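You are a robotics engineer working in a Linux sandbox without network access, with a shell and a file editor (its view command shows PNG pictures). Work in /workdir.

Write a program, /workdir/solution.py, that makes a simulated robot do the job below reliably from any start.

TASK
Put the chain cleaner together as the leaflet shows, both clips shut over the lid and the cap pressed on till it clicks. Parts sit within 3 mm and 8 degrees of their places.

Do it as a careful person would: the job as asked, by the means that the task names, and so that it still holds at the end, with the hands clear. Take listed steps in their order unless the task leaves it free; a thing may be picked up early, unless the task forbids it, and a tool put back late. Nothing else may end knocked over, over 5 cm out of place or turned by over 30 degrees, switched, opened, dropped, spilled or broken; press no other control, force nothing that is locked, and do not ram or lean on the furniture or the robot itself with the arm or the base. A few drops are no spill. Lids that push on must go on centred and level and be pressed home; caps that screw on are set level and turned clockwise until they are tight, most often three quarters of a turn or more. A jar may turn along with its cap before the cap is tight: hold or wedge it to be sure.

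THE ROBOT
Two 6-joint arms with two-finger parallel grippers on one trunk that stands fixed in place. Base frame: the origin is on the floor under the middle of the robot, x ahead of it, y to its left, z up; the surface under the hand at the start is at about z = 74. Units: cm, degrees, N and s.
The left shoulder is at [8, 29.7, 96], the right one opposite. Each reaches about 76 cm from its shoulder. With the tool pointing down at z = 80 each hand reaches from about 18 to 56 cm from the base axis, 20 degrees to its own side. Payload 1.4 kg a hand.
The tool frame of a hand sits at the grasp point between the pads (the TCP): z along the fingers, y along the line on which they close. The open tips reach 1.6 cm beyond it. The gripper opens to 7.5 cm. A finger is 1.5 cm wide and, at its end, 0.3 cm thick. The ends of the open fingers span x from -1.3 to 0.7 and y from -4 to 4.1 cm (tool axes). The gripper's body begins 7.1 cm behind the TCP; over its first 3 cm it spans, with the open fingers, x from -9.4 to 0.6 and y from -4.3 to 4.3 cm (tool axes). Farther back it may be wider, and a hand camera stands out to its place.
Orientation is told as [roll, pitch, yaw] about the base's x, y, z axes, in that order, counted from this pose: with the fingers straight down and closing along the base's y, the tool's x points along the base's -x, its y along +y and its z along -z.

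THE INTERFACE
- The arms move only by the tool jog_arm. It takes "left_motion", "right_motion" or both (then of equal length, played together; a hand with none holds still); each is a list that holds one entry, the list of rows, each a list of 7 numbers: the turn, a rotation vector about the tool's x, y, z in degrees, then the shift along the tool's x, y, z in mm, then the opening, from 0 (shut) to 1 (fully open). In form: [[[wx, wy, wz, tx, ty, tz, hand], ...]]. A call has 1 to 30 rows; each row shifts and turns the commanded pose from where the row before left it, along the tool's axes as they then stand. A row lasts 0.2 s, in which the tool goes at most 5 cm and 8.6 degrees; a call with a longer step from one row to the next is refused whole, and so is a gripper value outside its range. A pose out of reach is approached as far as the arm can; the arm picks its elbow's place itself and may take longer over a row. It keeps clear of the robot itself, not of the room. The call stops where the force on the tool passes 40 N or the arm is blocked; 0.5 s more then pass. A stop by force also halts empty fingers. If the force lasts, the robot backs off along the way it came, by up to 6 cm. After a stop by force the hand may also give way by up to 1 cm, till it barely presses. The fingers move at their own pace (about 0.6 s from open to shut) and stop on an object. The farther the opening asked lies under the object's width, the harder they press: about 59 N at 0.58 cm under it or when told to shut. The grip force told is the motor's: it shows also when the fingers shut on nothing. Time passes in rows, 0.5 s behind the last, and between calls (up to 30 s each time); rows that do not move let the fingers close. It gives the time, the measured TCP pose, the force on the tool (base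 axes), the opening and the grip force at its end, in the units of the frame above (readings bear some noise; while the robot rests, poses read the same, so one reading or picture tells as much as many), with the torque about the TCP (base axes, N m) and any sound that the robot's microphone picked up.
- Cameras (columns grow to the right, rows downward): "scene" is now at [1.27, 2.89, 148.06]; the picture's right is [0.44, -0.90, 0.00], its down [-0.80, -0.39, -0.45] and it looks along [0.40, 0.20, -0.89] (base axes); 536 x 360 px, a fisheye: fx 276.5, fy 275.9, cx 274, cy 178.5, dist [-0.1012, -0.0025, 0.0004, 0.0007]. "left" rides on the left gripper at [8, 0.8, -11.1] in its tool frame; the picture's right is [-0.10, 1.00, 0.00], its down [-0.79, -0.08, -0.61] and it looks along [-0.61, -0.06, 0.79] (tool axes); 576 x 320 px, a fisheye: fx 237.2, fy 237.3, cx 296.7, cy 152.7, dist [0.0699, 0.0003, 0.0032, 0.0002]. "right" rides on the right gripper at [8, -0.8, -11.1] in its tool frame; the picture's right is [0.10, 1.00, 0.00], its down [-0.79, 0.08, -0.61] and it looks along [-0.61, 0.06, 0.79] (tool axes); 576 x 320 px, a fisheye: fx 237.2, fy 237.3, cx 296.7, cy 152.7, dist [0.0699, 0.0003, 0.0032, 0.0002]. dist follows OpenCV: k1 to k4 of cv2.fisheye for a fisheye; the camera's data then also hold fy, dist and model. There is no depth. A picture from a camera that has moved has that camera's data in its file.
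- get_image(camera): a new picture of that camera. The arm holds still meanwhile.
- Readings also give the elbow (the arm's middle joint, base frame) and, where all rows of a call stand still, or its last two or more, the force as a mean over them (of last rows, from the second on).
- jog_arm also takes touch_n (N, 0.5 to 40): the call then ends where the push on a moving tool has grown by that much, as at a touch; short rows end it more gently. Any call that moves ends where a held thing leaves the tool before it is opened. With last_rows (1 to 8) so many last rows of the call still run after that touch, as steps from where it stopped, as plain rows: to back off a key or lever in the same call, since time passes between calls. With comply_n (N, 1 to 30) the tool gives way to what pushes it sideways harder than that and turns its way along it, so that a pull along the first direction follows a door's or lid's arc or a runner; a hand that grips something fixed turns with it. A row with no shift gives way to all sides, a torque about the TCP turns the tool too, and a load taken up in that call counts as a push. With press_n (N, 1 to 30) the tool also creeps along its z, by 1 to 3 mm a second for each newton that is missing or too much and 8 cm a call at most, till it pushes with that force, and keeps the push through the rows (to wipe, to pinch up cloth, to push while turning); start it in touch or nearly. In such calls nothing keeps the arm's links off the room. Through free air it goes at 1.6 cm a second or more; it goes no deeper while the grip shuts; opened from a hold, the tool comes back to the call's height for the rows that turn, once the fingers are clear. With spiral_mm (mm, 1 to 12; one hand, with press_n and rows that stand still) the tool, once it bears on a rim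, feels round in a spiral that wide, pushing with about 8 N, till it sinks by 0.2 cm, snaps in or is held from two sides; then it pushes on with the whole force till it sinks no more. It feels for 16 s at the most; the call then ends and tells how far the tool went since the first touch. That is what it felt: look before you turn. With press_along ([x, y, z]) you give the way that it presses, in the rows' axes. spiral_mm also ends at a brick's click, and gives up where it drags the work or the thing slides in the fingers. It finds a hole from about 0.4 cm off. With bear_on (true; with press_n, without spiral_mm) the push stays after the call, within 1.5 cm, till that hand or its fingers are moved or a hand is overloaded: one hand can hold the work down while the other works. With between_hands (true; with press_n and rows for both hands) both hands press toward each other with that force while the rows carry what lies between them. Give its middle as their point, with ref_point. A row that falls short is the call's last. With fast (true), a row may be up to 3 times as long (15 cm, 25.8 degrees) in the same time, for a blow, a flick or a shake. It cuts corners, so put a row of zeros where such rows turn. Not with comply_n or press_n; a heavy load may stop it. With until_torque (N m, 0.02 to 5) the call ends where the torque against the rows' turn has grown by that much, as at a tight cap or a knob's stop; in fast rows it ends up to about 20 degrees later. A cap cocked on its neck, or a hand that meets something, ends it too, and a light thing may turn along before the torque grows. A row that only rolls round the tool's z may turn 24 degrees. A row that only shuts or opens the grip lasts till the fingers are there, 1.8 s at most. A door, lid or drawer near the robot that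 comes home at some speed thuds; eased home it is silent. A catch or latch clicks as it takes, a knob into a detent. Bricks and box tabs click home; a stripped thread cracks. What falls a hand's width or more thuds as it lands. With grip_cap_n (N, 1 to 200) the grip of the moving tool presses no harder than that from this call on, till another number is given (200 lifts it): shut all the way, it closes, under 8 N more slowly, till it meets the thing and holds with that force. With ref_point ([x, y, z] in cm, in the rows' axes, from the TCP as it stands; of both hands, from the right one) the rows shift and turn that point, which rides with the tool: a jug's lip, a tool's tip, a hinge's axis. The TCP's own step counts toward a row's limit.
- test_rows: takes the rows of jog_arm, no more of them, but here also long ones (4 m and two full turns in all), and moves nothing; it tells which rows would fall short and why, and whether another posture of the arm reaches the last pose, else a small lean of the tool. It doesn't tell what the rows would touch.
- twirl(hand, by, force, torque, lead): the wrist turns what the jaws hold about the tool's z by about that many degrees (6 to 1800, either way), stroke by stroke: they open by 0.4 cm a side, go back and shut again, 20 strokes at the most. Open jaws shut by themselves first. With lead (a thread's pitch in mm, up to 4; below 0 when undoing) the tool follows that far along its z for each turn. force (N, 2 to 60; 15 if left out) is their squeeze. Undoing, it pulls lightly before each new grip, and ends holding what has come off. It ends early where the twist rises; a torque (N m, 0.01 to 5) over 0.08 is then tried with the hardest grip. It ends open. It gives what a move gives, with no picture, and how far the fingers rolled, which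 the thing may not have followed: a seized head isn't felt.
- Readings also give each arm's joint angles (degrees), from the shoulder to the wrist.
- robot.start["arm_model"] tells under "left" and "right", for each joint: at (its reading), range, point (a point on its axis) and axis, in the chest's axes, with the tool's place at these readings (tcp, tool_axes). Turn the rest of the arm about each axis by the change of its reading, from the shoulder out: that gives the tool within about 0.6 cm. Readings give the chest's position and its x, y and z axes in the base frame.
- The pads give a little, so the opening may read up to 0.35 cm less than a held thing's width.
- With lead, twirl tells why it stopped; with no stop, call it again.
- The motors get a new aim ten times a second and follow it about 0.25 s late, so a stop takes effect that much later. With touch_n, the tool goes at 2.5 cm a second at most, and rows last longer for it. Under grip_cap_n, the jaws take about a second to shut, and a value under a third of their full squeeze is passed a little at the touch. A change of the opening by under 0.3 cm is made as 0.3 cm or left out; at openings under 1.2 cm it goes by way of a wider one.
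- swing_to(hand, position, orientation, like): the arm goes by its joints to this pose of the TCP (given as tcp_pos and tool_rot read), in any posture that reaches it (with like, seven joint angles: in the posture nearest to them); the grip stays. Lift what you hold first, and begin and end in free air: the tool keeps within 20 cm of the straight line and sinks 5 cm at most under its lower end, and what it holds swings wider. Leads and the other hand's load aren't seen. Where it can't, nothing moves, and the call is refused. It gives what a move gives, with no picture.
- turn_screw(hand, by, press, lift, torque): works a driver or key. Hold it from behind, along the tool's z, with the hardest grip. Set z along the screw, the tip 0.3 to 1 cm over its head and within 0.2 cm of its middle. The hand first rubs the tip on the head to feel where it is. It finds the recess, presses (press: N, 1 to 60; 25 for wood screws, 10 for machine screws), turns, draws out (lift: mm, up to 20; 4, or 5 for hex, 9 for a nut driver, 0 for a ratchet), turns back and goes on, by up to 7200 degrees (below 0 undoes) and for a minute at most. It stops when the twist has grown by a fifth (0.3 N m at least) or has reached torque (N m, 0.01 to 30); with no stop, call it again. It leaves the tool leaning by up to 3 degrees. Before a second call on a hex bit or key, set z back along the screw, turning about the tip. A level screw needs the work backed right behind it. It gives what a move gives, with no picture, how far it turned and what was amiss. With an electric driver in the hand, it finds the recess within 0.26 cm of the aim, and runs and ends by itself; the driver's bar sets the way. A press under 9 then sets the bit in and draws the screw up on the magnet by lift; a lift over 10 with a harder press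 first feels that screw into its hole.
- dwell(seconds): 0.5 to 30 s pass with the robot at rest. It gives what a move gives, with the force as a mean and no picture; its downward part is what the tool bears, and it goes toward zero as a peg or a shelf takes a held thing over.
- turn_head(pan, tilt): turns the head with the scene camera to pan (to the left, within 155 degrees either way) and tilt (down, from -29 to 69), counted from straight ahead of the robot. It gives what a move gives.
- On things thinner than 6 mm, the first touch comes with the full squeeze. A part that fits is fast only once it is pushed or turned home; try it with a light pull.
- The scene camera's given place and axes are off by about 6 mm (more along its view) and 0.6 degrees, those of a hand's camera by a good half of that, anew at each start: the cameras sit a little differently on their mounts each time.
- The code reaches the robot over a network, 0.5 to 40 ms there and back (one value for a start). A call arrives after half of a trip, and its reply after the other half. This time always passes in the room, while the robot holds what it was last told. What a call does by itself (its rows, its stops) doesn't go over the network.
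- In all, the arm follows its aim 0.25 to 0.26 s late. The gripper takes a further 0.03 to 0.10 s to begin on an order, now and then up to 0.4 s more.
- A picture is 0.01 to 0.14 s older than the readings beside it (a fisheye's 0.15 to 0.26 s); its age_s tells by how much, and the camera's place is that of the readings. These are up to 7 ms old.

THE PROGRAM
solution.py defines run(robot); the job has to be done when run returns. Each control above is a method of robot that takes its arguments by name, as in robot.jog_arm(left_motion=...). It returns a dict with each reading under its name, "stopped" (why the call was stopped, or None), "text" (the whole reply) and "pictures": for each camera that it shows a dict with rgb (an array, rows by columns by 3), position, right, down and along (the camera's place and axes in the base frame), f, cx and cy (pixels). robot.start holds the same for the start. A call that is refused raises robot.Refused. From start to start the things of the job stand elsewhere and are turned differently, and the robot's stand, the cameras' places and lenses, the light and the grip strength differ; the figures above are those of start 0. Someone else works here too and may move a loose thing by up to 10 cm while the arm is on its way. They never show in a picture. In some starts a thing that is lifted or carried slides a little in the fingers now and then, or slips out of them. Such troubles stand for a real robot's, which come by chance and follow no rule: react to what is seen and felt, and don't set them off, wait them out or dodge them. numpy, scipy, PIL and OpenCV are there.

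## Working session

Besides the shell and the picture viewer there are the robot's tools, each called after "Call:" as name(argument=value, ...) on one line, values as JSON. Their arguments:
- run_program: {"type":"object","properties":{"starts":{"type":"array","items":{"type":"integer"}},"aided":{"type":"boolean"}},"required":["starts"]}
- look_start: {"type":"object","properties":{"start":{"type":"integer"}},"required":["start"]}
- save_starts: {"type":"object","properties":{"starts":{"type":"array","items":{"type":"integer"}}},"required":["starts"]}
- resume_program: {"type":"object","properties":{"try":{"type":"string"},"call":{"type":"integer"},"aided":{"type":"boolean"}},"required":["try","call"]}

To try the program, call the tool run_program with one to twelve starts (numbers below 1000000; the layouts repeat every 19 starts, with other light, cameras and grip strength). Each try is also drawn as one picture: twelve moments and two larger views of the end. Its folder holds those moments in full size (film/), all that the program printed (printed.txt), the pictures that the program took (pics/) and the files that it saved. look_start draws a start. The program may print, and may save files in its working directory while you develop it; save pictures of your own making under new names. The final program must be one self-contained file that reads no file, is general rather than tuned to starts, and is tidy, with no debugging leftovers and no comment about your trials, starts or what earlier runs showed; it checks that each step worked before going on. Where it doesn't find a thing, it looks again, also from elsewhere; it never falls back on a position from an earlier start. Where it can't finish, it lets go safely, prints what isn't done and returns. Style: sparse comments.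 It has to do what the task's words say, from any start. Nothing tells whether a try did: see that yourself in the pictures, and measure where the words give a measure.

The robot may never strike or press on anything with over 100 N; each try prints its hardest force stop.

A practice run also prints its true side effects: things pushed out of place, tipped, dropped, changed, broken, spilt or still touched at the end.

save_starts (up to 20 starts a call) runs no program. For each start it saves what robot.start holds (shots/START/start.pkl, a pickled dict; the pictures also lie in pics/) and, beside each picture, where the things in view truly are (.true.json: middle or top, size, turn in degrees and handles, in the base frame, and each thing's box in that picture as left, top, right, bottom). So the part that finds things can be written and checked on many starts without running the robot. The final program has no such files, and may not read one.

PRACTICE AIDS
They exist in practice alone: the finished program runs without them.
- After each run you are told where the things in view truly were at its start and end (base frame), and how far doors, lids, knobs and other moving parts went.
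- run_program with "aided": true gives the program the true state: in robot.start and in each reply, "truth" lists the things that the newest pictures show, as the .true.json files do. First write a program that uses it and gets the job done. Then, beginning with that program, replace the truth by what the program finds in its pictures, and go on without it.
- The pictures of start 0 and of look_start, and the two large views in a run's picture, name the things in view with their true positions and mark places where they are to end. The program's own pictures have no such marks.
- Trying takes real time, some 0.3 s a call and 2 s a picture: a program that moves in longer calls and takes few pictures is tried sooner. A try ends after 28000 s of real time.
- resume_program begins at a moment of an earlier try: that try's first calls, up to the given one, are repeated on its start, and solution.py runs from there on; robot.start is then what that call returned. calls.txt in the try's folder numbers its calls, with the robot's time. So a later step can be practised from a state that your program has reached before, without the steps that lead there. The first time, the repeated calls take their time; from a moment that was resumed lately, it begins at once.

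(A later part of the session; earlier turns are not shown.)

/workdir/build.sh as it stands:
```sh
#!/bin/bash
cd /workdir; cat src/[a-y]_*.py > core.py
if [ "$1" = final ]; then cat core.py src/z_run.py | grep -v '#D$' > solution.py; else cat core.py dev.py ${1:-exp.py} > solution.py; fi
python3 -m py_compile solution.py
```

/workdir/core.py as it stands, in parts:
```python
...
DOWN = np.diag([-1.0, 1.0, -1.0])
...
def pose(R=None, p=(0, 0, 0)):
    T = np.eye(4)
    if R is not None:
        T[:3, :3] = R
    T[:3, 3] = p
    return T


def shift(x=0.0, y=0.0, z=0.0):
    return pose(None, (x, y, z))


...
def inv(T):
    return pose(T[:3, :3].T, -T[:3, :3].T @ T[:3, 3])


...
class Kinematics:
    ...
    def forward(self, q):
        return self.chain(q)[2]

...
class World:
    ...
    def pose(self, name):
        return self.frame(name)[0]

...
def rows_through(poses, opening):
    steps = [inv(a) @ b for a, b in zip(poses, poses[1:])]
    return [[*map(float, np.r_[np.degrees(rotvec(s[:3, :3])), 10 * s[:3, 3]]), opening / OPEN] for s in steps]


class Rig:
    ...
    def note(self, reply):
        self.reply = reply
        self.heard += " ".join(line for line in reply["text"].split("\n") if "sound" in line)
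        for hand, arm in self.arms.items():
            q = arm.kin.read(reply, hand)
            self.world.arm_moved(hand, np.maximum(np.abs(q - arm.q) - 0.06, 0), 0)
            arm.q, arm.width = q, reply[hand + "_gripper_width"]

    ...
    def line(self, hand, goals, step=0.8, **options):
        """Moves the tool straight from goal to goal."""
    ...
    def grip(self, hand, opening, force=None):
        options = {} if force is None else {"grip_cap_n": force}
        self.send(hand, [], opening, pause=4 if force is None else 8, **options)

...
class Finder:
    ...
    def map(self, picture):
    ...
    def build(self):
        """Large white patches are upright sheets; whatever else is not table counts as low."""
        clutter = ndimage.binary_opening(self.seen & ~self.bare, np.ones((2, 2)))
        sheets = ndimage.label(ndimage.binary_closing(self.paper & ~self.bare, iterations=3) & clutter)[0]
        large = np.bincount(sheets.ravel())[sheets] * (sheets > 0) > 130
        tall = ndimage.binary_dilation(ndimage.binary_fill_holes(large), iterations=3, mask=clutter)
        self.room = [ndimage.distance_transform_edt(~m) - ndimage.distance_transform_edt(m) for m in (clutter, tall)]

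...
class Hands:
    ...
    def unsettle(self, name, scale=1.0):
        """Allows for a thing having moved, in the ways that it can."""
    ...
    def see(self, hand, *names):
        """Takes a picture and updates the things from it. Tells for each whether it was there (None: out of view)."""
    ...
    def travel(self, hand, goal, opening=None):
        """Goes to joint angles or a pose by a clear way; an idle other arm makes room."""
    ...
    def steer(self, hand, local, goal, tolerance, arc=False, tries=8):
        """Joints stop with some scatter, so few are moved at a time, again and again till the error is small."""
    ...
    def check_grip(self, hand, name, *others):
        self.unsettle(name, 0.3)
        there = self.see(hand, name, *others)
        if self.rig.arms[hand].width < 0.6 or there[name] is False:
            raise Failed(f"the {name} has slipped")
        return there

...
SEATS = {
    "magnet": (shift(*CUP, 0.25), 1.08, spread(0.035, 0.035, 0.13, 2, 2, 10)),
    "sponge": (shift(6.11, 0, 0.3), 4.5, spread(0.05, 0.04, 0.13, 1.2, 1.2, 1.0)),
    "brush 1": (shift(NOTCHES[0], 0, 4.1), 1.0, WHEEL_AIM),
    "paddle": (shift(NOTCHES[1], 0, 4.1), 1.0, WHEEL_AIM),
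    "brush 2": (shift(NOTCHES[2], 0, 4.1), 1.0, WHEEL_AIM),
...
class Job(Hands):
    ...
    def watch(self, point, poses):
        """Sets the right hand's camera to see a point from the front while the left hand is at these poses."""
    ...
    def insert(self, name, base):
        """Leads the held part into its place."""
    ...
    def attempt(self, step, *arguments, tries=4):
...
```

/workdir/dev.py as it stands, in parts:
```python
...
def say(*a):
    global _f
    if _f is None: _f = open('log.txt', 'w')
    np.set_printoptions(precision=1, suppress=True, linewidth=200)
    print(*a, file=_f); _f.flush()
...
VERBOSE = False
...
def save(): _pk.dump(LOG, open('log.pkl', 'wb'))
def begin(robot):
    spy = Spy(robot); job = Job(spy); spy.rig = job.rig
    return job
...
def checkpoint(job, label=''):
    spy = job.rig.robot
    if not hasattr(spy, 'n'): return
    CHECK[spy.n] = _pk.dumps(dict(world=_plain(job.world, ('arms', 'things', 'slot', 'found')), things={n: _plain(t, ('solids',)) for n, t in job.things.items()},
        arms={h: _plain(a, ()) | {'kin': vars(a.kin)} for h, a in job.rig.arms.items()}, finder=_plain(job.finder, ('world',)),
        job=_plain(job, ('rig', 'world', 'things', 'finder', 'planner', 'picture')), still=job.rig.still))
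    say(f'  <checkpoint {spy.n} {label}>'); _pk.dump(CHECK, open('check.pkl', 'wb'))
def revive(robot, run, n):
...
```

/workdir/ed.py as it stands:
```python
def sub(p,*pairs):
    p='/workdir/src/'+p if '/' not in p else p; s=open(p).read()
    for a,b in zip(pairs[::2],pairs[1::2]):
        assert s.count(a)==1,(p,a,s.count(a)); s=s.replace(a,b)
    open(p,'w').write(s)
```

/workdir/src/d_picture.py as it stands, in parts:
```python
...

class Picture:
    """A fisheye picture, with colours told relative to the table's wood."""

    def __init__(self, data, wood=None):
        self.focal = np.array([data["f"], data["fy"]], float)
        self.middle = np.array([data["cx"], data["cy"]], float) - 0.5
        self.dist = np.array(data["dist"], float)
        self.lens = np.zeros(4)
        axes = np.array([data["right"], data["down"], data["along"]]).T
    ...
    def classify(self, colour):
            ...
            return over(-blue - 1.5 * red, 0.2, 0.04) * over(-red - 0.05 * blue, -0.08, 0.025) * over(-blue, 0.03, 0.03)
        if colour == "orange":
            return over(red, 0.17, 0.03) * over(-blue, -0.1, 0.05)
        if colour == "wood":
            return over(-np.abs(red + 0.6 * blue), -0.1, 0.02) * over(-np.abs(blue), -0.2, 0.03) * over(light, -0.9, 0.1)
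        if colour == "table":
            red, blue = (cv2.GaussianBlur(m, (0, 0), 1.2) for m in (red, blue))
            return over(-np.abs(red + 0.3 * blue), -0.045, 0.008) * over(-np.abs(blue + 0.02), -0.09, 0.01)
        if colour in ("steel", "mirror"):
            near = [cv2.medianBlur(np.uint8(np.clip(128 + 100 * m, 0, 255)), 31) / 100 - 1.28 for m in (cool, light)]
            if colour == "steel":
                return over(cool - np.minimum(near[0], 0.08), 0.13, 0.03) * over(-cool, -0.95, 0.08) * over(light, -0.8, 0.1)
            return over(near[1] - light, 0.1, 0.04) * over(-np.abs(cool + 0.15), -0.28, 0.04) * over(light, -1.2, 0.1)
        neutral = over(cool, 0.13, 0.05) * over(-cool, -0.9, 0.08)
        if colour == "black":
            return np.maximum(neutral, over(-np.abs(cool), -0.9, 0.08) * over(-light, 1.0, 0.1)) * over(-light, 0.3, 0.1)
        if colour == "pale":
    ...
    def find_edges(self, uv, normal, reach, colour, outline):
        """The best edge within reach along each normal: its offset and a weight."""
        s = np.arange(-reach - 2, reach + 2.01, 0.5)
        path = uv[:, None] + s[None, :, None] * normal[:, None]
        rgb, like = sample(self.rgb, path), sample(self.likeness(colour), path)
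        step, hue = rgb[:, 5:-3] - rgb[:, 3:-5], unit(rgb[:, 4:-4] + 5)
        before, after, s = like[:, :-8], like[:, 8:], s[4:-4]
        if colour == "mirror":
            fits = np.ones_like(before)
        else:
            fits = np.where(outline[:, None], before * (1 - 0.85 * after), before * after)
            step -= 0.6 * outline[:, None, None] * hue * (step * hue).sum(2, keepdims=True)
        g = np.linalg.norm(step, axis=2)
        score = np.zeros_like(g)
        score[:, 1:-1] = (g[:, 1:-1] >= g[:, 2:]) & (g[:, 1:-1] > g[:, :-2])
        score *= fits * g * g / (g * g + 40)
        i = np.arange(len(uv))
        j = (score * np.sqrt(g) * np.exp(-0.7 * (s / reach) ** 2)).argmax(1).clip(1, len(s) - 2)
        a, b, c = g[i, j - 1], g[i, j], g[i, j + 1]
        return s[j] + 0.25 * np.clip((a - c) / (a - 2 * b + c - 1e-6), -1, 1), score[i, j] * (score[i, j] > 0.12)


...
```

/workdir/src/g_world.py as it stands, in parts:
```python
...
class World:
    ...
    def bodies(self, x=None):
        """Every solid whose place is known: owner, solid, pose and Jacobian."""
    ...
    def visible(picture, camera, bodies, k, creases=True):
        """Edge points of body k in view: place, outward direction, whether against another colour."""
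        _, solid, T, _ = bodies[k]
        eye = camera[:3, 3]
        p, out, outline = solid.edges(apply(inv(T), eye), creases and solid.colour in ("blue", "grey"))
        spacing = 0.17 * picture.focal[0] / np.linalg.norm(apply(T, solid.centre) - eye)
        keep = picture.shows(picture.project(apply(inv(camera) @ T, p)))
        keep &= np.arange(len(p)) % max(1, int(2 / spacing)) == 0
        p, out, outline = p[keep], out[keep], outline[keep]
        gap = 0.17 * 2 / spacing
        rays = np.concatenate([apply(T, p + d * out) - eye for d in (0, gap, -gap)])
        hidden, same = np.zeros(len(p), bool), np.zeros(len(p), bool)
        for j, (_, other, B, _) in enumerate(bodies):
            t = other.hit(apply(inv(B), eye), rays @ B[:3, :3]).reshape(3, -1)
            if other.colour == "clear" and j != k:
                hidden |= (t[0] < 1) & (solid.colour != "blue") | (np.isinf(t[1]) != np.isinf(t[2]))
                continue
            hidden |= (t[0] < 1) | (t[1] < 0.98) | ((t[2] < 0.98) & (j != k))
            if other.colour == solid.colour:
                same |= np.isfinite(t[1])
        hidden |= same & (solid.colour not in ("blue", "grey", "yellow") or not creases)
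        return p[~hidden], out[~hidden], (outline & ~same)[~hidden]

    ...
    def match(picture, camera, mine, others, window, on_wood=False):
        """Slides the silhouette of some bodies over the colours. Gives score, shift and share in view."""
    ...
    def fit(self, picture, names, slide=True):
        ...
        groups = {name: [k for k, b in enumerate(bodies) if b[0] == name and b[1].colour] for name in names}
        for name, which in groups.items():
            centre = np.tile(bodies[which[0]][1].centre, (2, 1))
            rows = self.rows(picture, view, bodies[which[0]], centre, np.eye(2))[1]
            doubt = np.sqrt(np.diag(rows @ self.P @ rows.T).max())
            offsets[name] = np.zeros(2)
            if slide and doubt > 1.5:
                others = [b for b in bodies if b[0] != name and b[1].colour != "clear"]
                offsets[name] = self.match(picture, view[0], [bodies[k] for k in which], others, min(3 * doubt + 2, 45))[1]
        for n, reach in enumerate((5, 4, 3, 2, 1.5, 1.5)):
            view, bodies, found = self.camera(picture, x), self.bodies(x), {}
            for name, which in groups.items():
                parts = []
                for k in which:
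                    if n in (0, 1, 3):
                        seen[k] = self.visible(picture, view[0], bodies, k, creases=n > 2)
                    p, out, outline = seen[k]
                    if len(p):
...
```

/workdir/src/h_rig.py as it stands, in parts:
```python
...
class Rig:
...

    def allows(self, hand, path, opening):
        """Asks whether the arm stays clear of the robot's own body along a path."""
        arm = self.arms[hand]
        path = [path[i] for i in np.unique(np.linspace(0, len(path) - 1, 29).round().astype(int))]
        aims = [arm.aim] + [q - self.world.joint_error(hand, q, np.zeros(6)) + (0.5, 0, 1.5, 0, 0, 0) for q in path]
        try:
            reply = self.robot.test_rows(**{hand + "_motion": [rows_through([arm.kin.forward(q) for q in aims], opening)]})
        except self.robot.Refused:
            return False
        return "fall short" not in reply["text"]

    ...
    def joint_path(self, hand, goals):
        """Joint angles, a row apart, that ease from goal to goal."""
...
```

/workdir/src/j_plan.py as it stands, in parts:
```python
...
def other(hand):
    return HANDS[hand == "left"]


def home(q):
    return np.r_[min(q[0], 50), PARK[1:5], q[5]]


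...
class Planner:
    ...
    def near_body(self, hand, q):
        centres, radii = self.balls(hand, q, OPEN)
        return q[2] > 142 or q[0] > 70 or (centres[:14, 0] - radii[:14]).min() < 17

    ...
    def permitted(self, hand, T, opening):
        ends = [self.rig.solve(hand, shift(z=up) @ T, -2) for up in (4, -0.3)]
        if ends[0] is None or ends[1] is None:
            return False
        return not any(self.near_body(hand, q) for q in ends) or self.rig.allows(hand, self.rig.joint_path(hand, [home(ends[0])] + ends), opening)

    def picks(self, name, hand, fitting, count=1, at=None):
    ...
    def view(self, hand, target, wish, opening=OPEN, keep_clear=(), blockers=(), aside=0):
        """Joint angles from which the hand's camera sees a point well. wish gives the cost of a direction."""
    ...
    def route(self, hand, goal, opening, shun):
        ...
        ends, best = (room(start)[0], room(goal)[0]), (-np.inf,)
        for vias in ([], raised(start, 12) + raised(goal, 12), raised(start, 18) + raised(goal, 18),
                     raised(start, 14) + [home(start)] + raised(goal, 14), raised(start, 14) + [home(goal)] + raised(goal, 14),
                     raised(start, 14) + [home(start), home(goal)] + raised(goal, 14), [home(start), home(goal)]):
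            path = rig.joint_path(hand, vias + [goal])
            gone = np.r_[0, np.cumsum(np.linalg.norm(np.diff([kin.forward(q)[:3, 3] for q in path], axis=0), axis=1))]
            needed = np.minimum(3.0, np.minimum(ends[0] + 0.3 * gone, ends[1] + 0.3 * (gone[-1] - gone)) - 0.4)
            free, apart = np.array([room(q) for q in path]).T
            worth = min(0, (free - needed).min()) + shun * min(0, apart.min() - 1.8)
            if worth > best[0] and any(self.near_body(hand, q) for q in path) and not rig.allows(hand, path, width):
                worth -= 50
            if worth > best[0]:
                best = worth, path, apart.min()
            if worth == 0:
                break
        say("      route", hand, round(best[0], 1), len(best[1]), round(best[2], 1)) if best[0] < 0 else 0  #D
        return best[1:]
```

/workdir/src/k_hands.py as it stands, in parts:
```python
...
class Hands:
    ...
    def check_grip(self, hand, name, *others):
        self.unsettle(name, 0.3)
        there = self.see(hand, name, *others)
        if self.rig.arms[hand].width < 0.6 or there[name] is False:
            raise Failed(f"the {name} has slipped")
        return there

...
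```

View /workdir/tmp/s.png

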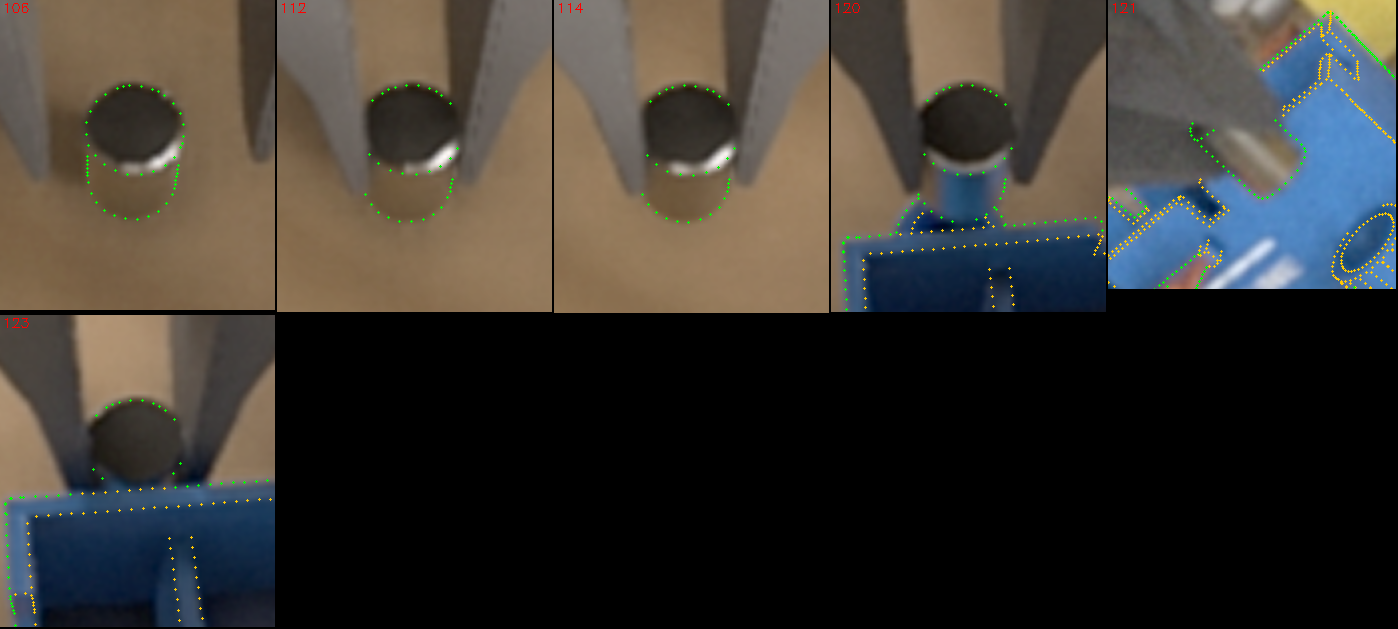

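```bash
cd /workdir && python3 - <<'EOF'
from ed import sub
sub('d_picture.py','''        if colour == "mirror":
            fits = np.ones_like(before)''','''        if colour in SHINY:
            fits = np.ones_like(before)''','if colour in ("steel", "mirror"):','if colour in SHINY:','class Picture:','SHINY = ("steel", "mirror")\n\n\nclass Picture:')
sub('g_world.py','if other.colour == solid.colour:','if other.colour == solid.colour or other.colour in SHINY and solid.colour in SHINY:',
'''                offsets[name] = self.match(picture, view[0], [bodies[k] for k in which], others, min(3 * doubt + 2, 45))[1]
''','''                score, offset, _ = self.match(picture, view[0], [bodies[k] for k in which], others, min(3 * doubt + 2, 45))
                offsets[name] = offset * (score > 0.3)
''')
sub('h_rig.py','''    def allows(self, hand, path, opening):
        """Asks whether the arm stays clear of the robot's own body along a path."""''','''    def hindrance(self, hand, path, opening):
        """Asks what would stop the arm along a path: nothing, the other arm or something else."""''',
'''            return False
        return "fall short" not in reply["text"]''','''            return "refused"
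        return None if "fall short" not in reply["text"] else "arm" if "the other arm" in reply["text"] else "body"''')
sub('j_plan.py','''        return not any(self.near_body(hand, q) for q in ends) or self.rig.allows(hand, self.rig.joint_path(hand, [home(ends[0])] + ends), opening)
''','''        path = self.rig.joint_path(hand, [home(ends[0])] + ends)
        return not any(self.near_body(hand, q) for q in ends) or self.rig.hindrance(hand, path, opening) in (None, "arm")
''','''            worth = min(0, (free - needed).min()) + shun * min(0, apart.min() - 1.8)
            if worth > best[0] and any(self.near_body(hand, q) for q in path) and not rig.allows(hand, path, width):
                worth -= 50
            if worth > best[0]:
                best = worth, path, apart.min()
''','''            worth, apart = min(0, (free - needed).min()), apart.min()
            if worth > best[0] and (apart < 8 or any(self.near_body(hand, q) for q in path)):
                hindrance = rig.hindrance(hand, path, width)
                worth, apart = worth - 50 * (hindrance not in (None, "arm")), min(apart, -5) if hindrance == "arm" else apart
            worth += shun * min(0, apart - 1.8)
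            if worth > best[0]:
                best = worth, path, apart
''')
sub('k_hands.py','if self.rig.arms[hand].width < 0.6 or there[name] is False:','if self.rig.arms[hand].width < 0.6:')
sub('/workdir/dev.py',"            else:\n                extra","            elif k != 'test_rows':\n                extra")
EOF
cat > exp.py <<'EOF'
def run(robot):
    job=begin(robot)
    try:
        job.attempt(job.prepare)
        for name in list(SEATS)[:7]:
            job.attempt(job.fit,name,tries=2)
    except Exception: say(_tb.format_exc())
    save()
EOF
cat > res.sh <<'EOF'
#!/bin/bash
# res.sh run call name mode(insert|fit) last
cat > /workdir/exp_r.py <<EOT
def run(robot):
    global VERBOSE; VERBOSE=${VERB:-False}
    job=revive(robot,'$1',$2); names=list(SEATS); i=names.index('$3')
    try:
        if '$4'=='insert': job.insert('$3','lid' if '$3'=='cap' else 'tub'); i+=1
        for name in names[i:names.index('${5:-lid}')+1]:
            job.attempt(job.fit,name,tries=1)
        checkpoint(job,'end')
    except Exception: say(_tb.format_exc())
    save()
EOT
/workdir/build.sh exp_r.py
EOF
chmod +x res.sh; VERB=True ./res.sh 017_start0 114 magnet insert
```

```text
(no output)
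```

Call:
resume_program(try="017_start0", call=114, aided=true)

```text
start 0: the program ran to its end; ended at 317 s after 116 calls; force stops 0; side effects: cc magnet is still touched; picture: runs/018_start0/film.png
truly, at the start (base frame, cm): blue cleaner tub middle [35.6, 14.5, 76.4], turned 1.0 degrees; round magnet middle [36.9, -6.6, 75.1], turned 162.0 degrees; yellow sponge middle [43.8, 22.3, 76.7], turned 58.0 degrees; brush wheel middle [55.5, 6.9, 75.6], turned 132.0 degrees; paddle wheel middle [41.3, 5.8, 75.6], turned -117.0 degrees; brush wheel middle [50.1, 13.8, 75.6], turned -174.0 degrees; clear cleaner lid middle [47.4, -9.5, 75.8], turned -118.0 degrees; black handle middle [34.4, 28.0, 75.1], turned 6.0 degrees; orange filler cap middle [35.3, 8.2, 74.6], turned -102.0 degrees; back orange clip middle [36.4, 19.6, 77.6], turned to 80.0 degrees (shut 0.0, open 80.0); front orange clip middle [36.5, 11.6, 77.6], turned to 80.0 degrees (shut 0.0, open 80.0); twenty-one tooth sprocket middle [23.9, -24.6, 77.7], turned -107.0 degrees; sixteen tooth sprocket middle [35.1, -24.4, 77.7], turned -119.0 degrees; thirteen tooth sprocket middle [44.5, -25.2, 77.7], turned -112.0 degrees; scrap tray middle [47.2, 40.8, 75.1], turned -90.0 degrees; fifteen tooth sprocket middle [34.1, -34.4, 77.7], turned -83.0 degrees
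truly, at the end (base frame, cm): blue cleaner tub middle [32.4, 15.5, 76.4], turned -28.0 degrees; round magnet middle [36.4, 10.7, 77.4], turned 6.0 degrees; yellow sponge middle [43.8, 22.3, 76.7], turned 58.0 degrees; brush wheel middle [55.5, 6.9, 75.6], turned 132.0 degrees; paddle wheel middle [41.3, 5.8, 75.6], turned -117.0 degrees; brush wheel middle [50.1, 13.8, 75.6], turned -174.0 degrees; clear cleaner lid middle [47.4, -9.5, 75.8], turned -118.0 degrees; front orange clip middle [31.8, 12.5, 77.6], turned to 80.5 degrees (shut 0.0, open 80.0); back orange clip middle [35.5, 19.6, 77.6], turned to 80.2 degrees (shut 0.0, open 80.0); thirteen tooth sprocket middle [44.5, -25.2, 77.7], turned -112.0 degrees; sixteen tooth sprocket middle [35.1, -24.4, 77.7], turned -119.0 degrees; twenty-one tooth sprocket middle [23.9, -24.6, 77.7], turned -107.0 degrees; scrap tray middle [47.2, 40.8, 75.1], turned -90.0 degrees; leaflet middle [75.0, 9.1, 87.3], turned -95.0 degrees; fifteen tooth sprocket middle [34.1, -34.4, 77.7], turned -83.0 degrees; sprocket board middle [33.7, -35.0, 76.0], turned -90.0 degrees
truly, parts that move: back orange clip turns from 0 (shut) to 80 (open) degrees: 80 at the start, 80 to 80.2 on the way, 80.2 at the end; front orange clip turns from 0 (shut) to 80 (open) degrees: 80 at the start, 80 to 80.5 on the way, 80.5 at the end
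```

```bash
cd /workdir && cat runs/018_start0/log.txt | cut -c1-170; cat runs/018_start0/printed.txt | head; tail -5 runs/018_start0/calls.txt
```

```text
  <checkpoint 114 insert>
      [117] l magnet 0.72 tub 0.59 rel.err [-0.7  0.7  1.2] 0.2 true [ 0.6 -2.  38.5] y39 t1
      view (np.float64(5.244532188429173), array([ 26.1,  38.2, 108.4,  -2.4,  50.9,  -0.4]), array([ 24.2,  88.1,  17. , -42.3,  12. ,  19.9]))
      route right -0.2 24 4.5
      [126] l magnet 0.69 tub 0.58 rel.err [-0.7  0.8  1.4] 0.2 true [ 0.6 -2.  38.5] y40 t1
      [127] r magnet 0.77 tub 0.90 rel.err [-0.9 -0.   0.4] 0.6 true [ 0.6 -2.  38.5] y40 t1
      [129] l magnet 0.69 tub 0.52 rel.err [-0.2 -0.3 -0. ] 0.6 true [-0.3 -0.2 18.5] y39 t1
      [130] r magnet 0.68 tub 0.89 rel.err [-0.2 -0.2  0.2] 0.6 true [-0.3 -0.2 18.5] y39 t1
        steer [14.3 -4.6 -4.2 -0.2  0.   0. ]
        steer [ 9.  -3.6  0.5 -0.2 -0.6  0.2]
        steer [ 5.3 -2.4  0.6 -0.1 -0.7  0.4]
        steer [-0.1 -1.2  0.6 -0.1 -0.9  0.7]
        steer [-0.2 -1.9  0.4 -0.1 -0.8  0.7]
        steer [-0.1 -2.1  0.7  0.  -0.9  0.7]
        steer [-0.7  1.6  1.   0.1 -0.9  0.7]
        steer [ 1.1  1.3  0.1  0.2 -0.8  0.6]
        steer [-0.1  2.5  0.1  0.2 -0.8  0.7]
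        steer [-0.5 -0.8 -0.2  0.  -0.8  0.7]
      [140] l magnet 0.80 tub 0.62 rel.err [-0.6 -0.7  0. ] 0.6 true [ 2.4 -1.  13.5] y33 t3
      [141] r magnet 0.64 tub 0.89 rel.err [-0.7 -0.8 -0.1] 0.6 true [ 2.4 -1.  13.5] y33 t3
        steer [-0.1  2.2 -0.1  0.1 -0.8  0.7]
        steer [ 0.1  2.7 -0.1  0.1 -0.8  0.7]
        steer [-0.2  0.8 -0.3 -0.  -0.8  0.7]
      [144] l magnet 0.73 tub 0.63 rel.err [-0.4 -0.1  0.3] 0.6 true [ 2.4 -1.  13.5] y33 t3
      [145] r magnet 0.69 tub 0.90 rel.err [-0.4 -0.1  0.2] 0.6 true [ 2.4 -1.  13.5] y33 t3
        steer [-0.5 -0.3 -0.3 -0.3 -0.8  0.7]
      [147] l magnet 0.79 tub 0.60 rel.err [-1.3 -0.6  0.2] 0.6 true [ 1.9 -0.1 11.5] y33 t3
      [148] r magnet 0.68 tub 0.89 rel.err [-1.4 -1.1 -1. ] 0.6 true [ 1.9 -0.1 11.5] y33 t3
    ENGAGE magnet 0 -0.02
      [150] l magnet 0.71 tub 0.63 rel.err [-1.6 -1.1 -1. ] 0.6 true [ 3.3 -0.6 19.5] y33 t3
      [151] r magnet 0.72 tub 0.85 rel.err [-1.6 -0.4  0.5] 0.6 true [ 3.3 -0.6 19.5] y33 t3
      [153] l magnet 0.71 tub 0.64 rel.err [-0.   0.9  0.1] 0.6 true [ 0.1 -1.1 17.5] y39 t7
      [154] r magnet 0.69 tub 0.91 rel.err [-0.2  1.   0.4] 0.5 true [ 0.1 -1.1 17.5] y39 t7
        steer [12.6 -3.8 -3.5  0.3 -0.6  0. ]
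        steer [ 1.9  3.4  1.1  0.3 -0.6 -0.1]
        steer [ 0.2 -1.6  0.1  0.2 -0.5 -0.1]
        steer [ 0.2 -2.1  0.1  0.2 -0.5 -0.1]
        steer [-0.3  0.4  0.3  0.3 -0.5 -0.1]
      [159] l magnet 0.69 tub 0.62 rel.err [-0.4  1.   0.2] 0.5 true [ 1.5 -1.5 12.5] y40 t7
      [160] r magnet 0.54 tub 0.89 rel.err [-0.4  1.2  0.4] 0.5 true [ 1.5 -1.5 12.5] y40 t7
        steer [ 0.7 -1.3  0.3  0.1 -0.7 -0. ]
        steer [ 0.3  0.7  0.4  0.3 -0.7 -0. ]
      [162] l magnet 0.69 tub 0.56 rel.err [-0.3  0.5  0.2] 0.5 true [ 1.5 -1.5 12.5] y40 t7
      [163] r magnet 0.71 tub 0.87 rel.err [-0.2  4.6 -2.6] 0.5 true [ 1.5 -1.5 12.5] y40 t7
        steer [-4.8 -9.6  2.6  0.4 -1.  -0. ]
        steer [-0.5  0.7  0.   0.9 -0.8 -0.2]
      [165] l magnet 0.80 tub 0.59 rel.err [-0.1  0.1  0.3] 0.5 true [ 2.  -4.6 15.5] y42 t9
      [166] r magnet 0.73 tub 0.89 rel.err [ 0.2  3.3 -0.7] 0.5 true [ 2.  -4.6 15.5] y42 t9
        steer [-0.   4.3 -1.2  3.4  0.2 -0.2]
        steer [ 3.2 26.4  1.   2.  -0.1  0.1]
        steer [ 2.1  2.4 -0.2  0.8  0.1  0.1]
        steer [-0.4 -0.1 -0.4  0.7  0.1  0.2]
      [171] l magnet 0.82 tub 0.51 rel.err [0.  0.7 1.1] 0.3 true [-0.2 -4.7 11.5] y38 t3
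      [172] r magnet 0.76 tub 0.89 rel.err [-0.2  0.3  0. ] 0.3 true [-0.2 -4.7 11.5] y38 t3
    ENGAGE magnet 1 0.08
      [174] l magnet 0.76 tub 0.51 rel.err [-1.   0.8  0.2] 0.3 true [ 1.1 -5.1 20.5] y38 t3
      [175] r magnet 0.74 tub 0.89 rel.err [-1.   0.8  0.4] 0.3 true [ 1.1 -5.1 20.5] y38 t3
      [177] l magnet 0.73 tub 0.58 rel.err [-0.4  0.7 -0.4] 0.3 true [ 0.1 -1.1 18.5] y41 t7
      [178] r magnet 0.80 tub 0.89 rel.err [-0.4  0.8 -0.2] 0.4 true [ 0.1 -1.1 18.5] y41 t7
        steer [13.2 -3.2 -3.8 -0.1 -0.1 -0. ]
        steer [ 8.8  1.9  0.3 -0.  -0.6  0.2]
        steer [ 4.4 -1.5  0.1 -0.2 -0.6  0.4]
        steer [-0.8 -2.   0.3 -0.1 -0.6  0.6]
        steer [ 0.5  3.2  0.6  0.1 -0.7  0.6]
        steer [-0.2  2.   0.3 -0.1 -0.6  0.6]
        steer [ 0.5 -3.6  0.2 -0.2 -0.6  0.6]
        steer [-2.   2.9  0.6  0.1 -0.7  0.7]
        steer [ 0.8 -0.2  0.4 -0.  -0.7  0.6]
      [187] l magnet 0.77 tub 0.64 rel.err [-0.1  0.6  0.4] 0.3 true [ 1.5 -1.5 12.5] y34 t7
      [188] r magnet 0.59 tub 0.90 rel.err [-0.1  0.5  0.4] 0.4 true [ 1.5 -1.5 12.5] y34 t7
        steer [-0.   1.2  0.3  0.2 -0.6  0.6]
        steer [-0.2 -0.5  0.1  0.1 -0.6  0.6]
      [190] l magnet 0.77 tub 0.61 rel.err [-0.8  0.6  0.6] 0.4 true [ 2.4 -1.  12.5] y35 t7
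      [191] r magnet 0.68 tub 0.89 rel.err [-0.8  0.5  0.5] 0.4 true [ 2.4 -1.  12.5] y35 t7
        steer [-0.3 -0.5  0.2  0.1 -0.7  0.6]
      [193] l magnet 0.77 tub 0.61 rel.err [-0.5  1.2  0.3] 0.4 true [ 1.5 -1.5 11.5] y35 t7
      [194] r magnet 0.53 tub 0.88 rel.err [-0.6  1.2  0.5] 0.4 true [ 1.5 -1.5 11.5] y35 t7
    ENGAGE magnet 2 0.13
      [196] l magnet 0.80 tub 0.61 rel.err [-0.4  1.   0.2] 0.4 true [ 1.5 -1.5 22.5] y35 t7
      [197] r magnet 0.64 tub 0.88 rel.err [-0.4  1.   0.4] 0.4 true [ 1.5 -1.5 22.5] y35 t7
      [199] l magnet 0.73 tub 0.61 rel.err [-0.3  0.3  0.5] 0.4 true [-0.8  0.7 17.5] y41 t7
      [200] r magnet 0.66 tub 0.88 rel.err [-0.3  0.4  0.7] 0.5 true [-0.8  0.7 17.5] y41 t7
        steer [15.4 -7.6 -3.8 -0.1 -0.  -0. ]
        steer [10.3 -3.2 -0.4  0.1 -0.4  0.2]
        steer [ 4.9 -1.1 -0.1  0.3 -0.5  0.5]
        steer [-0.4  0.6  0.   0.3 -0.5  0.7]
      [204] l magnet 0.79 tub 0.57 rel.err [-0.4  1.  -0.2] 0.5 true [ 2.  -2.4 13.5] y34 t7
      [205] r magnet 0.70 tub 0.90 rel.err [-0.5  0.9 -0.2] 0.5 true [ 2.  -2.4 13.5] y34 t7
        steer [ 0.1  2.  -0.   0.3 -0.5  0.7]
        steer [ 0.6  0.3 -0.2  0.2 -0.5  0.7]
      [207] l magnet 0.79 tub 0.60 rel.err [ 0.   0.6 -0. ] 0.5 true [ 1.5 -1.5 13.5] y34 t7
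      [208] r magnet 0.63 tub 0.88 rel.err [-0.   0.5 -0.2] 0.5 true [ 1.5 -1.5 13.5] y34 t7
        steer [ 0.4  0.9 -0.1  0.4 -0.6  0.6]
      [210] l magnet 0.77 tub 0.58 rel.err [-1.   0.7  0.2] 0.5 true [ 1.5 -1.5 11.5] y34 t7
      [211] r magnet 0.75 tub 0.83 rel.err [-0.9  1.1  0.7] 0.5 true [ 1.5 -1.5 11.5] y34 t7
    ENGAGE magnet 3 0.14
      [213] l magnet 0.76 tub 0.54 rel.err [-0.6  0.9  0.3] 0.5 true [ 1.5 -1.5 22.5] y34 t7
      [214] r magnet 0.58 tub 0.84 rel.err [-0.6  0.9  0.4] 0.5 true [ 1.5 -1.5 22.5] y34 t7
      [216] l magnet 0.81 tub 0.56 rel.err [-0.8  1.5  0.8] 0.5 true [ 0.6 -2.  17.5] y40 t8
      [217] r magnet 0.63 tub 0.86 rel.err [-0.8  1.4  0.6] 0.5 true [ 0.6 -2.  17.5] y40 t8
        steer [12.7 -3.  -3.8 -0.1 -0.   0.1]
        steer [ 7.1 -0.8  0.7 -0.1 -0.5  0.3]
        steer [ 2.   0.7  0.5 -0.2 -0.5  0.6]
        steer [-0.6  0.3  0.5 -0.2 -0.5  0.7]
      [221] l magnet 0.79 tub 0.50 rel.err [-0.6  1.1  0.1] 0.5 true [ 2.  -2.4 12.5] y34 t7
      [222] r magnet 0.65 tub 0.84 rel.err [-0.6  1.   0. ] 0.5 true [ 2.  -2.4 12.5] y34 t7
        steer [-0.6  1.5  0.5 -0.  -0.5  0.7]
        steer [ 1.9 -1.6  0.3 -0.2 -0.5  0.6]
        steer [-0.6 -0.5  0.2 -0.2 -0.5  0.7]
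      [225] l magnet 0.79 tub 0.62 rel.err [0.1 0.9 0.5] 0.5 true [ 1.5 -1.5 12.5] y34 t7
      [226] r magnet 0.70 tub 0.86 rel.err [0.1 0.7 0.4] 0.5 true [ 1.5 -1.5 12.5] y34 t7
        steer [-0.7  0.   0.3  0.3 -0.6  0.7]
      [228] l magnet 0.79 tub 0.60 rel.err [-0.4  0.9  0.6] 0.5 true [ 1.5 -1.5 11.5] y34 t7
      [229] r magnet 0.72 tub 0.81 rel.err [-0.3  2.4  0.2] 0.5 true [ 1.5 -1.5 11.5] y34 t7
    ENGAGE magnet 4 0.1
Traceback (most recent call last):
  File "solution.py", line 1756, in run
    if 'insert'=='insert': job.insert('magnet','lid' if 'magnet'=='cap' else 'tub'); i+=1
                           ~~~~~~~~~~^^^^^^^^^^^^^^^^^^^^^^^^^^^^^^^^^^^^^^^^^^^^^^
  File "solution.py", line 1631, in insert
    raise Failed(f"the {name} does not go in")
<run_path>.Failed: the magnet does not go in

226 312.1 s get_image
227 314.1 s jog_arm
228 314.1 s get_image
229 314.4 s get_image
230 316.5 s jog_arm
```

```bash
cd /workdir && ls runs/018_start0/ && python3 show.py 018 0 magnet,tub,+16 7 141 145 148 211 228 226 && echo ok
```

```text
calls.txt
check.pkl
film
film.png
log.pkl
log.txt
pics
printed.txt
solution.py
ok
```

View /workdir/tmp/s.png

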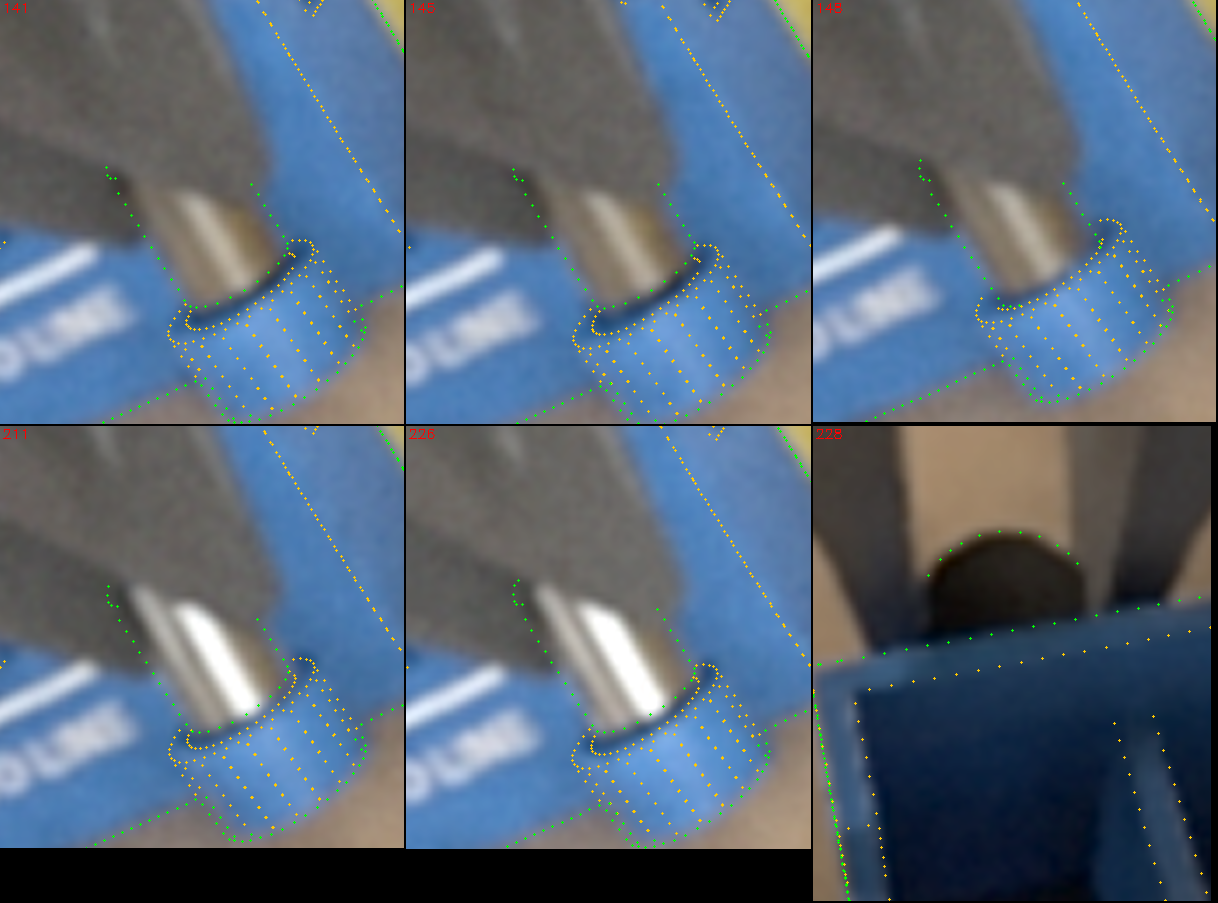

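```bash
cd /workdir && cat > exp_sp.py <<'EOF'
def resync(rig,hand):
    arm=rig.arms[hand]; T=shift(z=0.0)@arm.kin.forward(arm.q); e=Rotation.from_matrix(T[:3,:3]@DOWN).as_euler('xyz',degrees=True)
    q=np.insert(arm.q,2,0); q0=arm.q.copy()
    rig.note(rig.robot.swing_to(hand=hand,position=list(map(float,T[:3,3])),orientation=list(map(float,e)),like=list(map(float,q))))
    arm.aim=q0; say('   resync',arm.q-q0)
def run(robot):
    job=revive(robot,'017_start0',114); rig,world=job.rig,job.world; name='magnet'; thing=job.things[name]; place,entry,aim=SEATS[name]
    seat=lambda up=0.: world.pose('tub')@shift(z=up)@place
    tool=lambda up: seat(up)@inv(thing.T)
    def look():
        job.check_grip('left',name,'tub'); job.see('right',name,'tub')
    try:
        rig.grip('left',0,50)
        job.travel('left',tool(entry+3)); job.unsettle(name); job.check_grip('left',name,'tub')
        job.watch(seat(entry)[:3,3],[tool(entry),tool(0),tool(entry+3)])
        for dx,dy,press in ((0,0,4),(.15,0,4),(0,-.15,4),(-.15,-.1,8),(.2,-.2,8),(0,0,8)):
            say('TRIAL',dx,dy,press); look(); rig.line('left',[tool(entry+.8)]); look()
            n=job.steer('left',thing.T,seat(entry+.25)@shift(dx,dy),aim*1.5,tries=8); say('   steps',n); look()
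            arm=rig.arms['left']; q0=arm.q.copy(); t0=rig.reply['time']; down=world.pose('left')[:3,:3].T@(0,0,-1.)
            r=rig.robot.jog_arm(left_motion=[[[0,0,0,0,0,0,0.]]*10],press_n=press,spiral_mm=4,press_along=list(map(float,down))); rig.note(r); rig.still=False
            say('   dq',arm.q-q0,'t',r['time']-t0,r['left_ft_force']); arm.aim=arm.q.copy()
            job.unsettle('tub'); job.unsettle(name); look()
            a=arm.kin.forward(arm.q); rig.note(rig.robot.jog_arm(left_motion=[rows_through([a,shift(z=1.5)@a,shift(z=3)@a],0)])); resync(rig,'left'); job.unsettle('tub')
    except Exception: say(_tb.format_exc())
    save()
EOF
./build.sh exp_sp.py
```

```text
(no output)
```

Call:
resume_program(try="017_start0", call=114, aided=true)

```text
start 0: the program ran to its end; ended at 396 s after 111 calls; force stops 0; side effects: cc magnet is still touched; picture: runs/019_start0/film.png
truly, at the start (base frame, cm): blue cleaner tub middle [35.6, 14.5, 76.4], turned 1.0 degrees; round magnet middle [36.9, -6.6, 75.1], turned 162.0 degrees; yellow sponge middle [43.8, 22.3, 76.7], turned 58.0 degrees; brush wheel middle [55.5, 6.9, 75.6], turned 132.0 degrees; paddle wheel middle [41.3, 5.8, 75.6], turned -117.0 degrees; brush wheel middle [50.1, 13.8, 75.6], turned -174.0 degrees; clear cleaner lid middle [47.4, -9.5, 75.8], turned -118.0 degrees; black handle middle [34.4, 28.0, 75.1], turned 6.0 degrees; orange filler cap middle [35.3, 8.2, 74.6], turned -102.0 degrees; back orange clip middle [36.4, 19.6, 77.6], turned to 80.0 degrees (shut 0.0, open 80.0); front orange clip middle [36.5, 11.6, 77.6], turned to 80.0 degrees (shut 0.0, open 80.0); twenty-one tooth sprocket middle [23.9, -24.6, 77.7], turned -107.0 degrees; sixteen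 tooth sprocket middle [35.1, -24.4, 77.7], turned -119.0 degrees; thirteen tooth sprocket middle [44.5, -25.2, 77.7], turned -112.0 degrees; scrap tray middle [47.2, 40.8, 75.1], turned -90.0 degrees; fifteen tooth sprocket middle [34.1, -34.4, 77.7], turned -83.0 degrees
truly, at the end (base frame, cm): blue cleaner tub middle [31.6, 16.4, 76.4], turned -29.0 degrees; round magnet middle [35.5, 11.8, 76.7], turned 5.0 degrees; yellow sponge middle [43.8, 22.3, 76.7], turned 58.0 degrees; brush wheel middle [55.5, 6.9, 75.6], turned 132.0 degrees; paddle wheel middle [41.3, 5.8, 75.6], turned -117.0 degrees; brush wheel middle [50.1, 13.8, 75.6], turned -174.0 degrees; clear cleaner lid middle [47.4, -9.5, 75.8], turned -118.0 degrees; orange filler cap middle [41.7, 31.2, 74.6], turned -16.0 degrees; front orange clip middle [30.9, 13.5, 77.6], turned to 81.4 degrees (shut 0.0, open 80.0); back orange clip middle [34.8, 20.4, 77.6], turned to 81.1 degrees (shut 0.0, open 80.0); sixteen tooth sprocket middle [35.1, -24.4, 77.7], turned -119.0 degrees; thirteen tooth sprocket middle [44.5, -25.2, 77.7], turned -112.0 degrees; twenty-one tooth sprocket middle [23.9, -24.6, 77.7], turned -107.0 degrees; scrap tray middle [47.2, 40.8, 75.1], turned -90.0 degrees; fifteen tooth sprocket middle [34.1, -34.4, 77.7], turned -83.0 degrees; twelve tooth sprocket middle [43.7, -34.8, 77.7], turned -121.0 degrees
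truly, parts that move: back orange clip turns from 0 (shut) to 80 (open) degrees: 80 at the start, 80 to 81.1 on the way, 81.1 at the end; front orange clip turns from 0 (shut) to 80 (open) degrees: 80 at the start, 80 to 81.4 on the way, 81.4 at the end
```

```bash
cd /workdir && cat runs/019_start0/log.txt | grep -v '\] l ' | cut -c1-330
```

```text
      view (np.float64(5.300170530949385), array([ 27.3,  33.5, 114.8,   0.6,  63.9,  13.6]), array([ 25.1,  76.8,  20.7, -49.7,  15.6,  25.9]))
      route right -0.5 23 4.1
TRIAL 0 0 4
      [128] r magnet 0.79 tub 0.88 rel.err [-0.3 -0.2  0.9] 0.5 true [-0.7 -1.5 38.5] y40 t1
      [131] r magnet 0.73 tub 0.88 rel.err [-0.5 -0.3  0.7] 0.5 true [-0.3 -0.2 16.5] y40 t1
   steps 3
      [136] r magnet 0.68 tub 0.88 rel.err [-0.6 -0.3 -0.4] 0.5 true [-0.3 -0.2 14.5] y42 t1
   [137] jog_arm None left hand out of reach, approached as far as the arm can: row 10 (row 10: the arm would meet the robot's body; short by 0.0 cm and 0.0 degrees) | the left tool went since the first touch: [-0.01, 0.03, -0.01]
   dq [ 0.2  1.4  1.2 -3.4  0.7 -0.3] t 19.299999999999983 [-3.9, -1.7, 8.4]
      [140] r tub 0.91 err [-5.6 -1.7 -0.1] -0.4
   resync [ 0.1  0.  -0.1  0.1  0.   0.1]
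TRIAL 0.15 0 4
      [144] r magnet 0.43 tub 0.89 rel.err [0.  0.  0.8] 0.4 true [-0.3  0.2  4.5] y41 t1
      [147] r magnet 0.52 tub 0.86 rel.err [0.6 0.3 0.4] 0.4 true [-1.2 -0.3 17.5] y40 t3
   steps 2
      [151] r magnet 0.67 tub 0.86 rel.err [-0.1 -0.2  0.3] 0.4 true [ 1.1 -0.2 12.5] y43 t2
   [152] jog_arm None the left tool went since the first touch: [0.02, 0.05, -0.03]
   dq [ 0.9 -0.7  2.4 -3.5  2.   0.3] t 18.599999999999966 [-4.7, 0.2, 7.6]
      [155] r magnet 0.71 tub 0.87 rel.err [ 0.  -0.5 -1.1] 0.4 true [ 2.   0.2 11.5] y42 t1
   resync [ 0.1  0.1 -0.1  0.6 -0.1  0. ]
TRIAL 0 -0.15 4
      [159] r magnet 0.64 tub 0.86 rel.err [ 0.3  0.4 -0.1] 0.5 true [-11.    1.5  12.5] y43 t2
      [162] r magnet 0.73 tub 0.84 rel.err [-0.   0.6  0.5] 0.5 true [ 0.2 -0.7 17.5] y40 t4
   steps 2
      [166] r magnet 0.68 tub 0.85 rel.err [-0.  -0.6 -2.7] 0.5 true [ 0.2 -2.9 13.5] y37 t5
   [167] jog_arm None the left tool went since the first touch: [0.0, 0.06, -0.02]
   dq [ 0.4 -0.3  1.5 -2.3  0.9 -0.2] t 18.899999999999977 [-6.1, 2.9, 7.7]
      [170] r magnet 0.68 tub 0.86 rel.err [-0.3 -1.3 -1.2] 0.3 true [ 2.  -2.  11.5] y36 t4
   resync [ 0.1  0.  -0.   0.2 -0.   0. ]
TRIAL -0.15 -0.1 8
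      [174] r magnet 0.67 tub 0.84 rel.err [0.5 0.6 0. ] 0.1 true [-5.7  1.9 14.5] y37 t5
      [177] r magnet 0.68 tub 0.81 rel.err [-0.5 -0.5  0.1] 1.1 true [ 2.5 -0.3 18.5] y40 t7
   steps 1
      [180] r magnet 0.56 tub 0.79 rel.err [-0.1 -0.7  0.8] 1.0 true [-2.  -0.3 11.5] y41 t7
   [181] jog_arm None the left tool went since the first touch: [0.06, 0.05, -0.15]
   dq [ 0.8 -2.   4.7 -6.2  2.1  0.8] t 18.600000000000023 [-0.6, -1.4, 10.9]
      [184] r magnet 0.52 tub 0.84 rel.err [-0.5 -0.2 -0.3] 0.8 true [-0.2  0.6 10.5] y41 t7
   resync [ 0.   0.  -0.   0.2 -0.1  0.1]
TRIAL 0.2 -0.2 8
      [188] r magnet 0.73 tub 0.88 rel.err [ 1.   2.8 -3.5] -0.1 true [-1.   2.1 10.5] y45 t7
      [191] r magnet 0.70 tub 0.81 rel.err [-0.4  0.2 -0.1] -0.1 true [-1.1 -3.7 21.5] y42 t7
   steps 8
      [201] r magnet 0.58 tub 0.86 rel.err [-0.4 -0.6  0.7] -0.1 true [ 1.  -1.4 11.5] y40 t7
   [202] jog_arm None the left tool went since the first touch: [0.03, 0.03, -0.04]
   dq [ 1.5 -1.   3.  -4.1  3.   1.1] t 18.69999999999999 [-1.3, -1.7, 11.5]
      [205] r magnet 0.74 tub 0.88 rel.err [ 0.4  0.  -1. ] -0.2 true [ 1.  -1.4 11.5] y40 t3
   resync [ 0.1  0.1  0.  -0.2  0.2  0. ]
TRIAL 0 0 8
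      [209] r magnet 0.57 tub 0.88 rel.err [-0.3  0.1  0.1] -0.2 true [-1.6 -2.9 11.5] y40 t4
      [212] r magnet 0.69 tub 0.85 rel.err [0.4 0.1 0.4] -0.1 true [-2.6 -1.1 17.5] y42 t7
   steps 5
      [219] r magnet 0.74 tub 0.88 rel.err [-0.  -0.2  0. ] -0.1 true [ 0.5 -0.5 13.5] y35 t7
   [220] jog_arm None the left tool went since the first touch: [0.0, 0.06, -0.02]
   dq [ 0.6  0.5  0.3 -1.   1.3  0.2] t 18.700000000000045 [-7.9, 2.9, 12.1]
      [223] r magnet 0.62 tub 0.88 rel.err [-0.2 -0.3 -0.5] 0.6 true [ 1.  -1.  11.5] y33 t5
   resync [ 0.1  0.  -0.   0.   0.   0.1]
```

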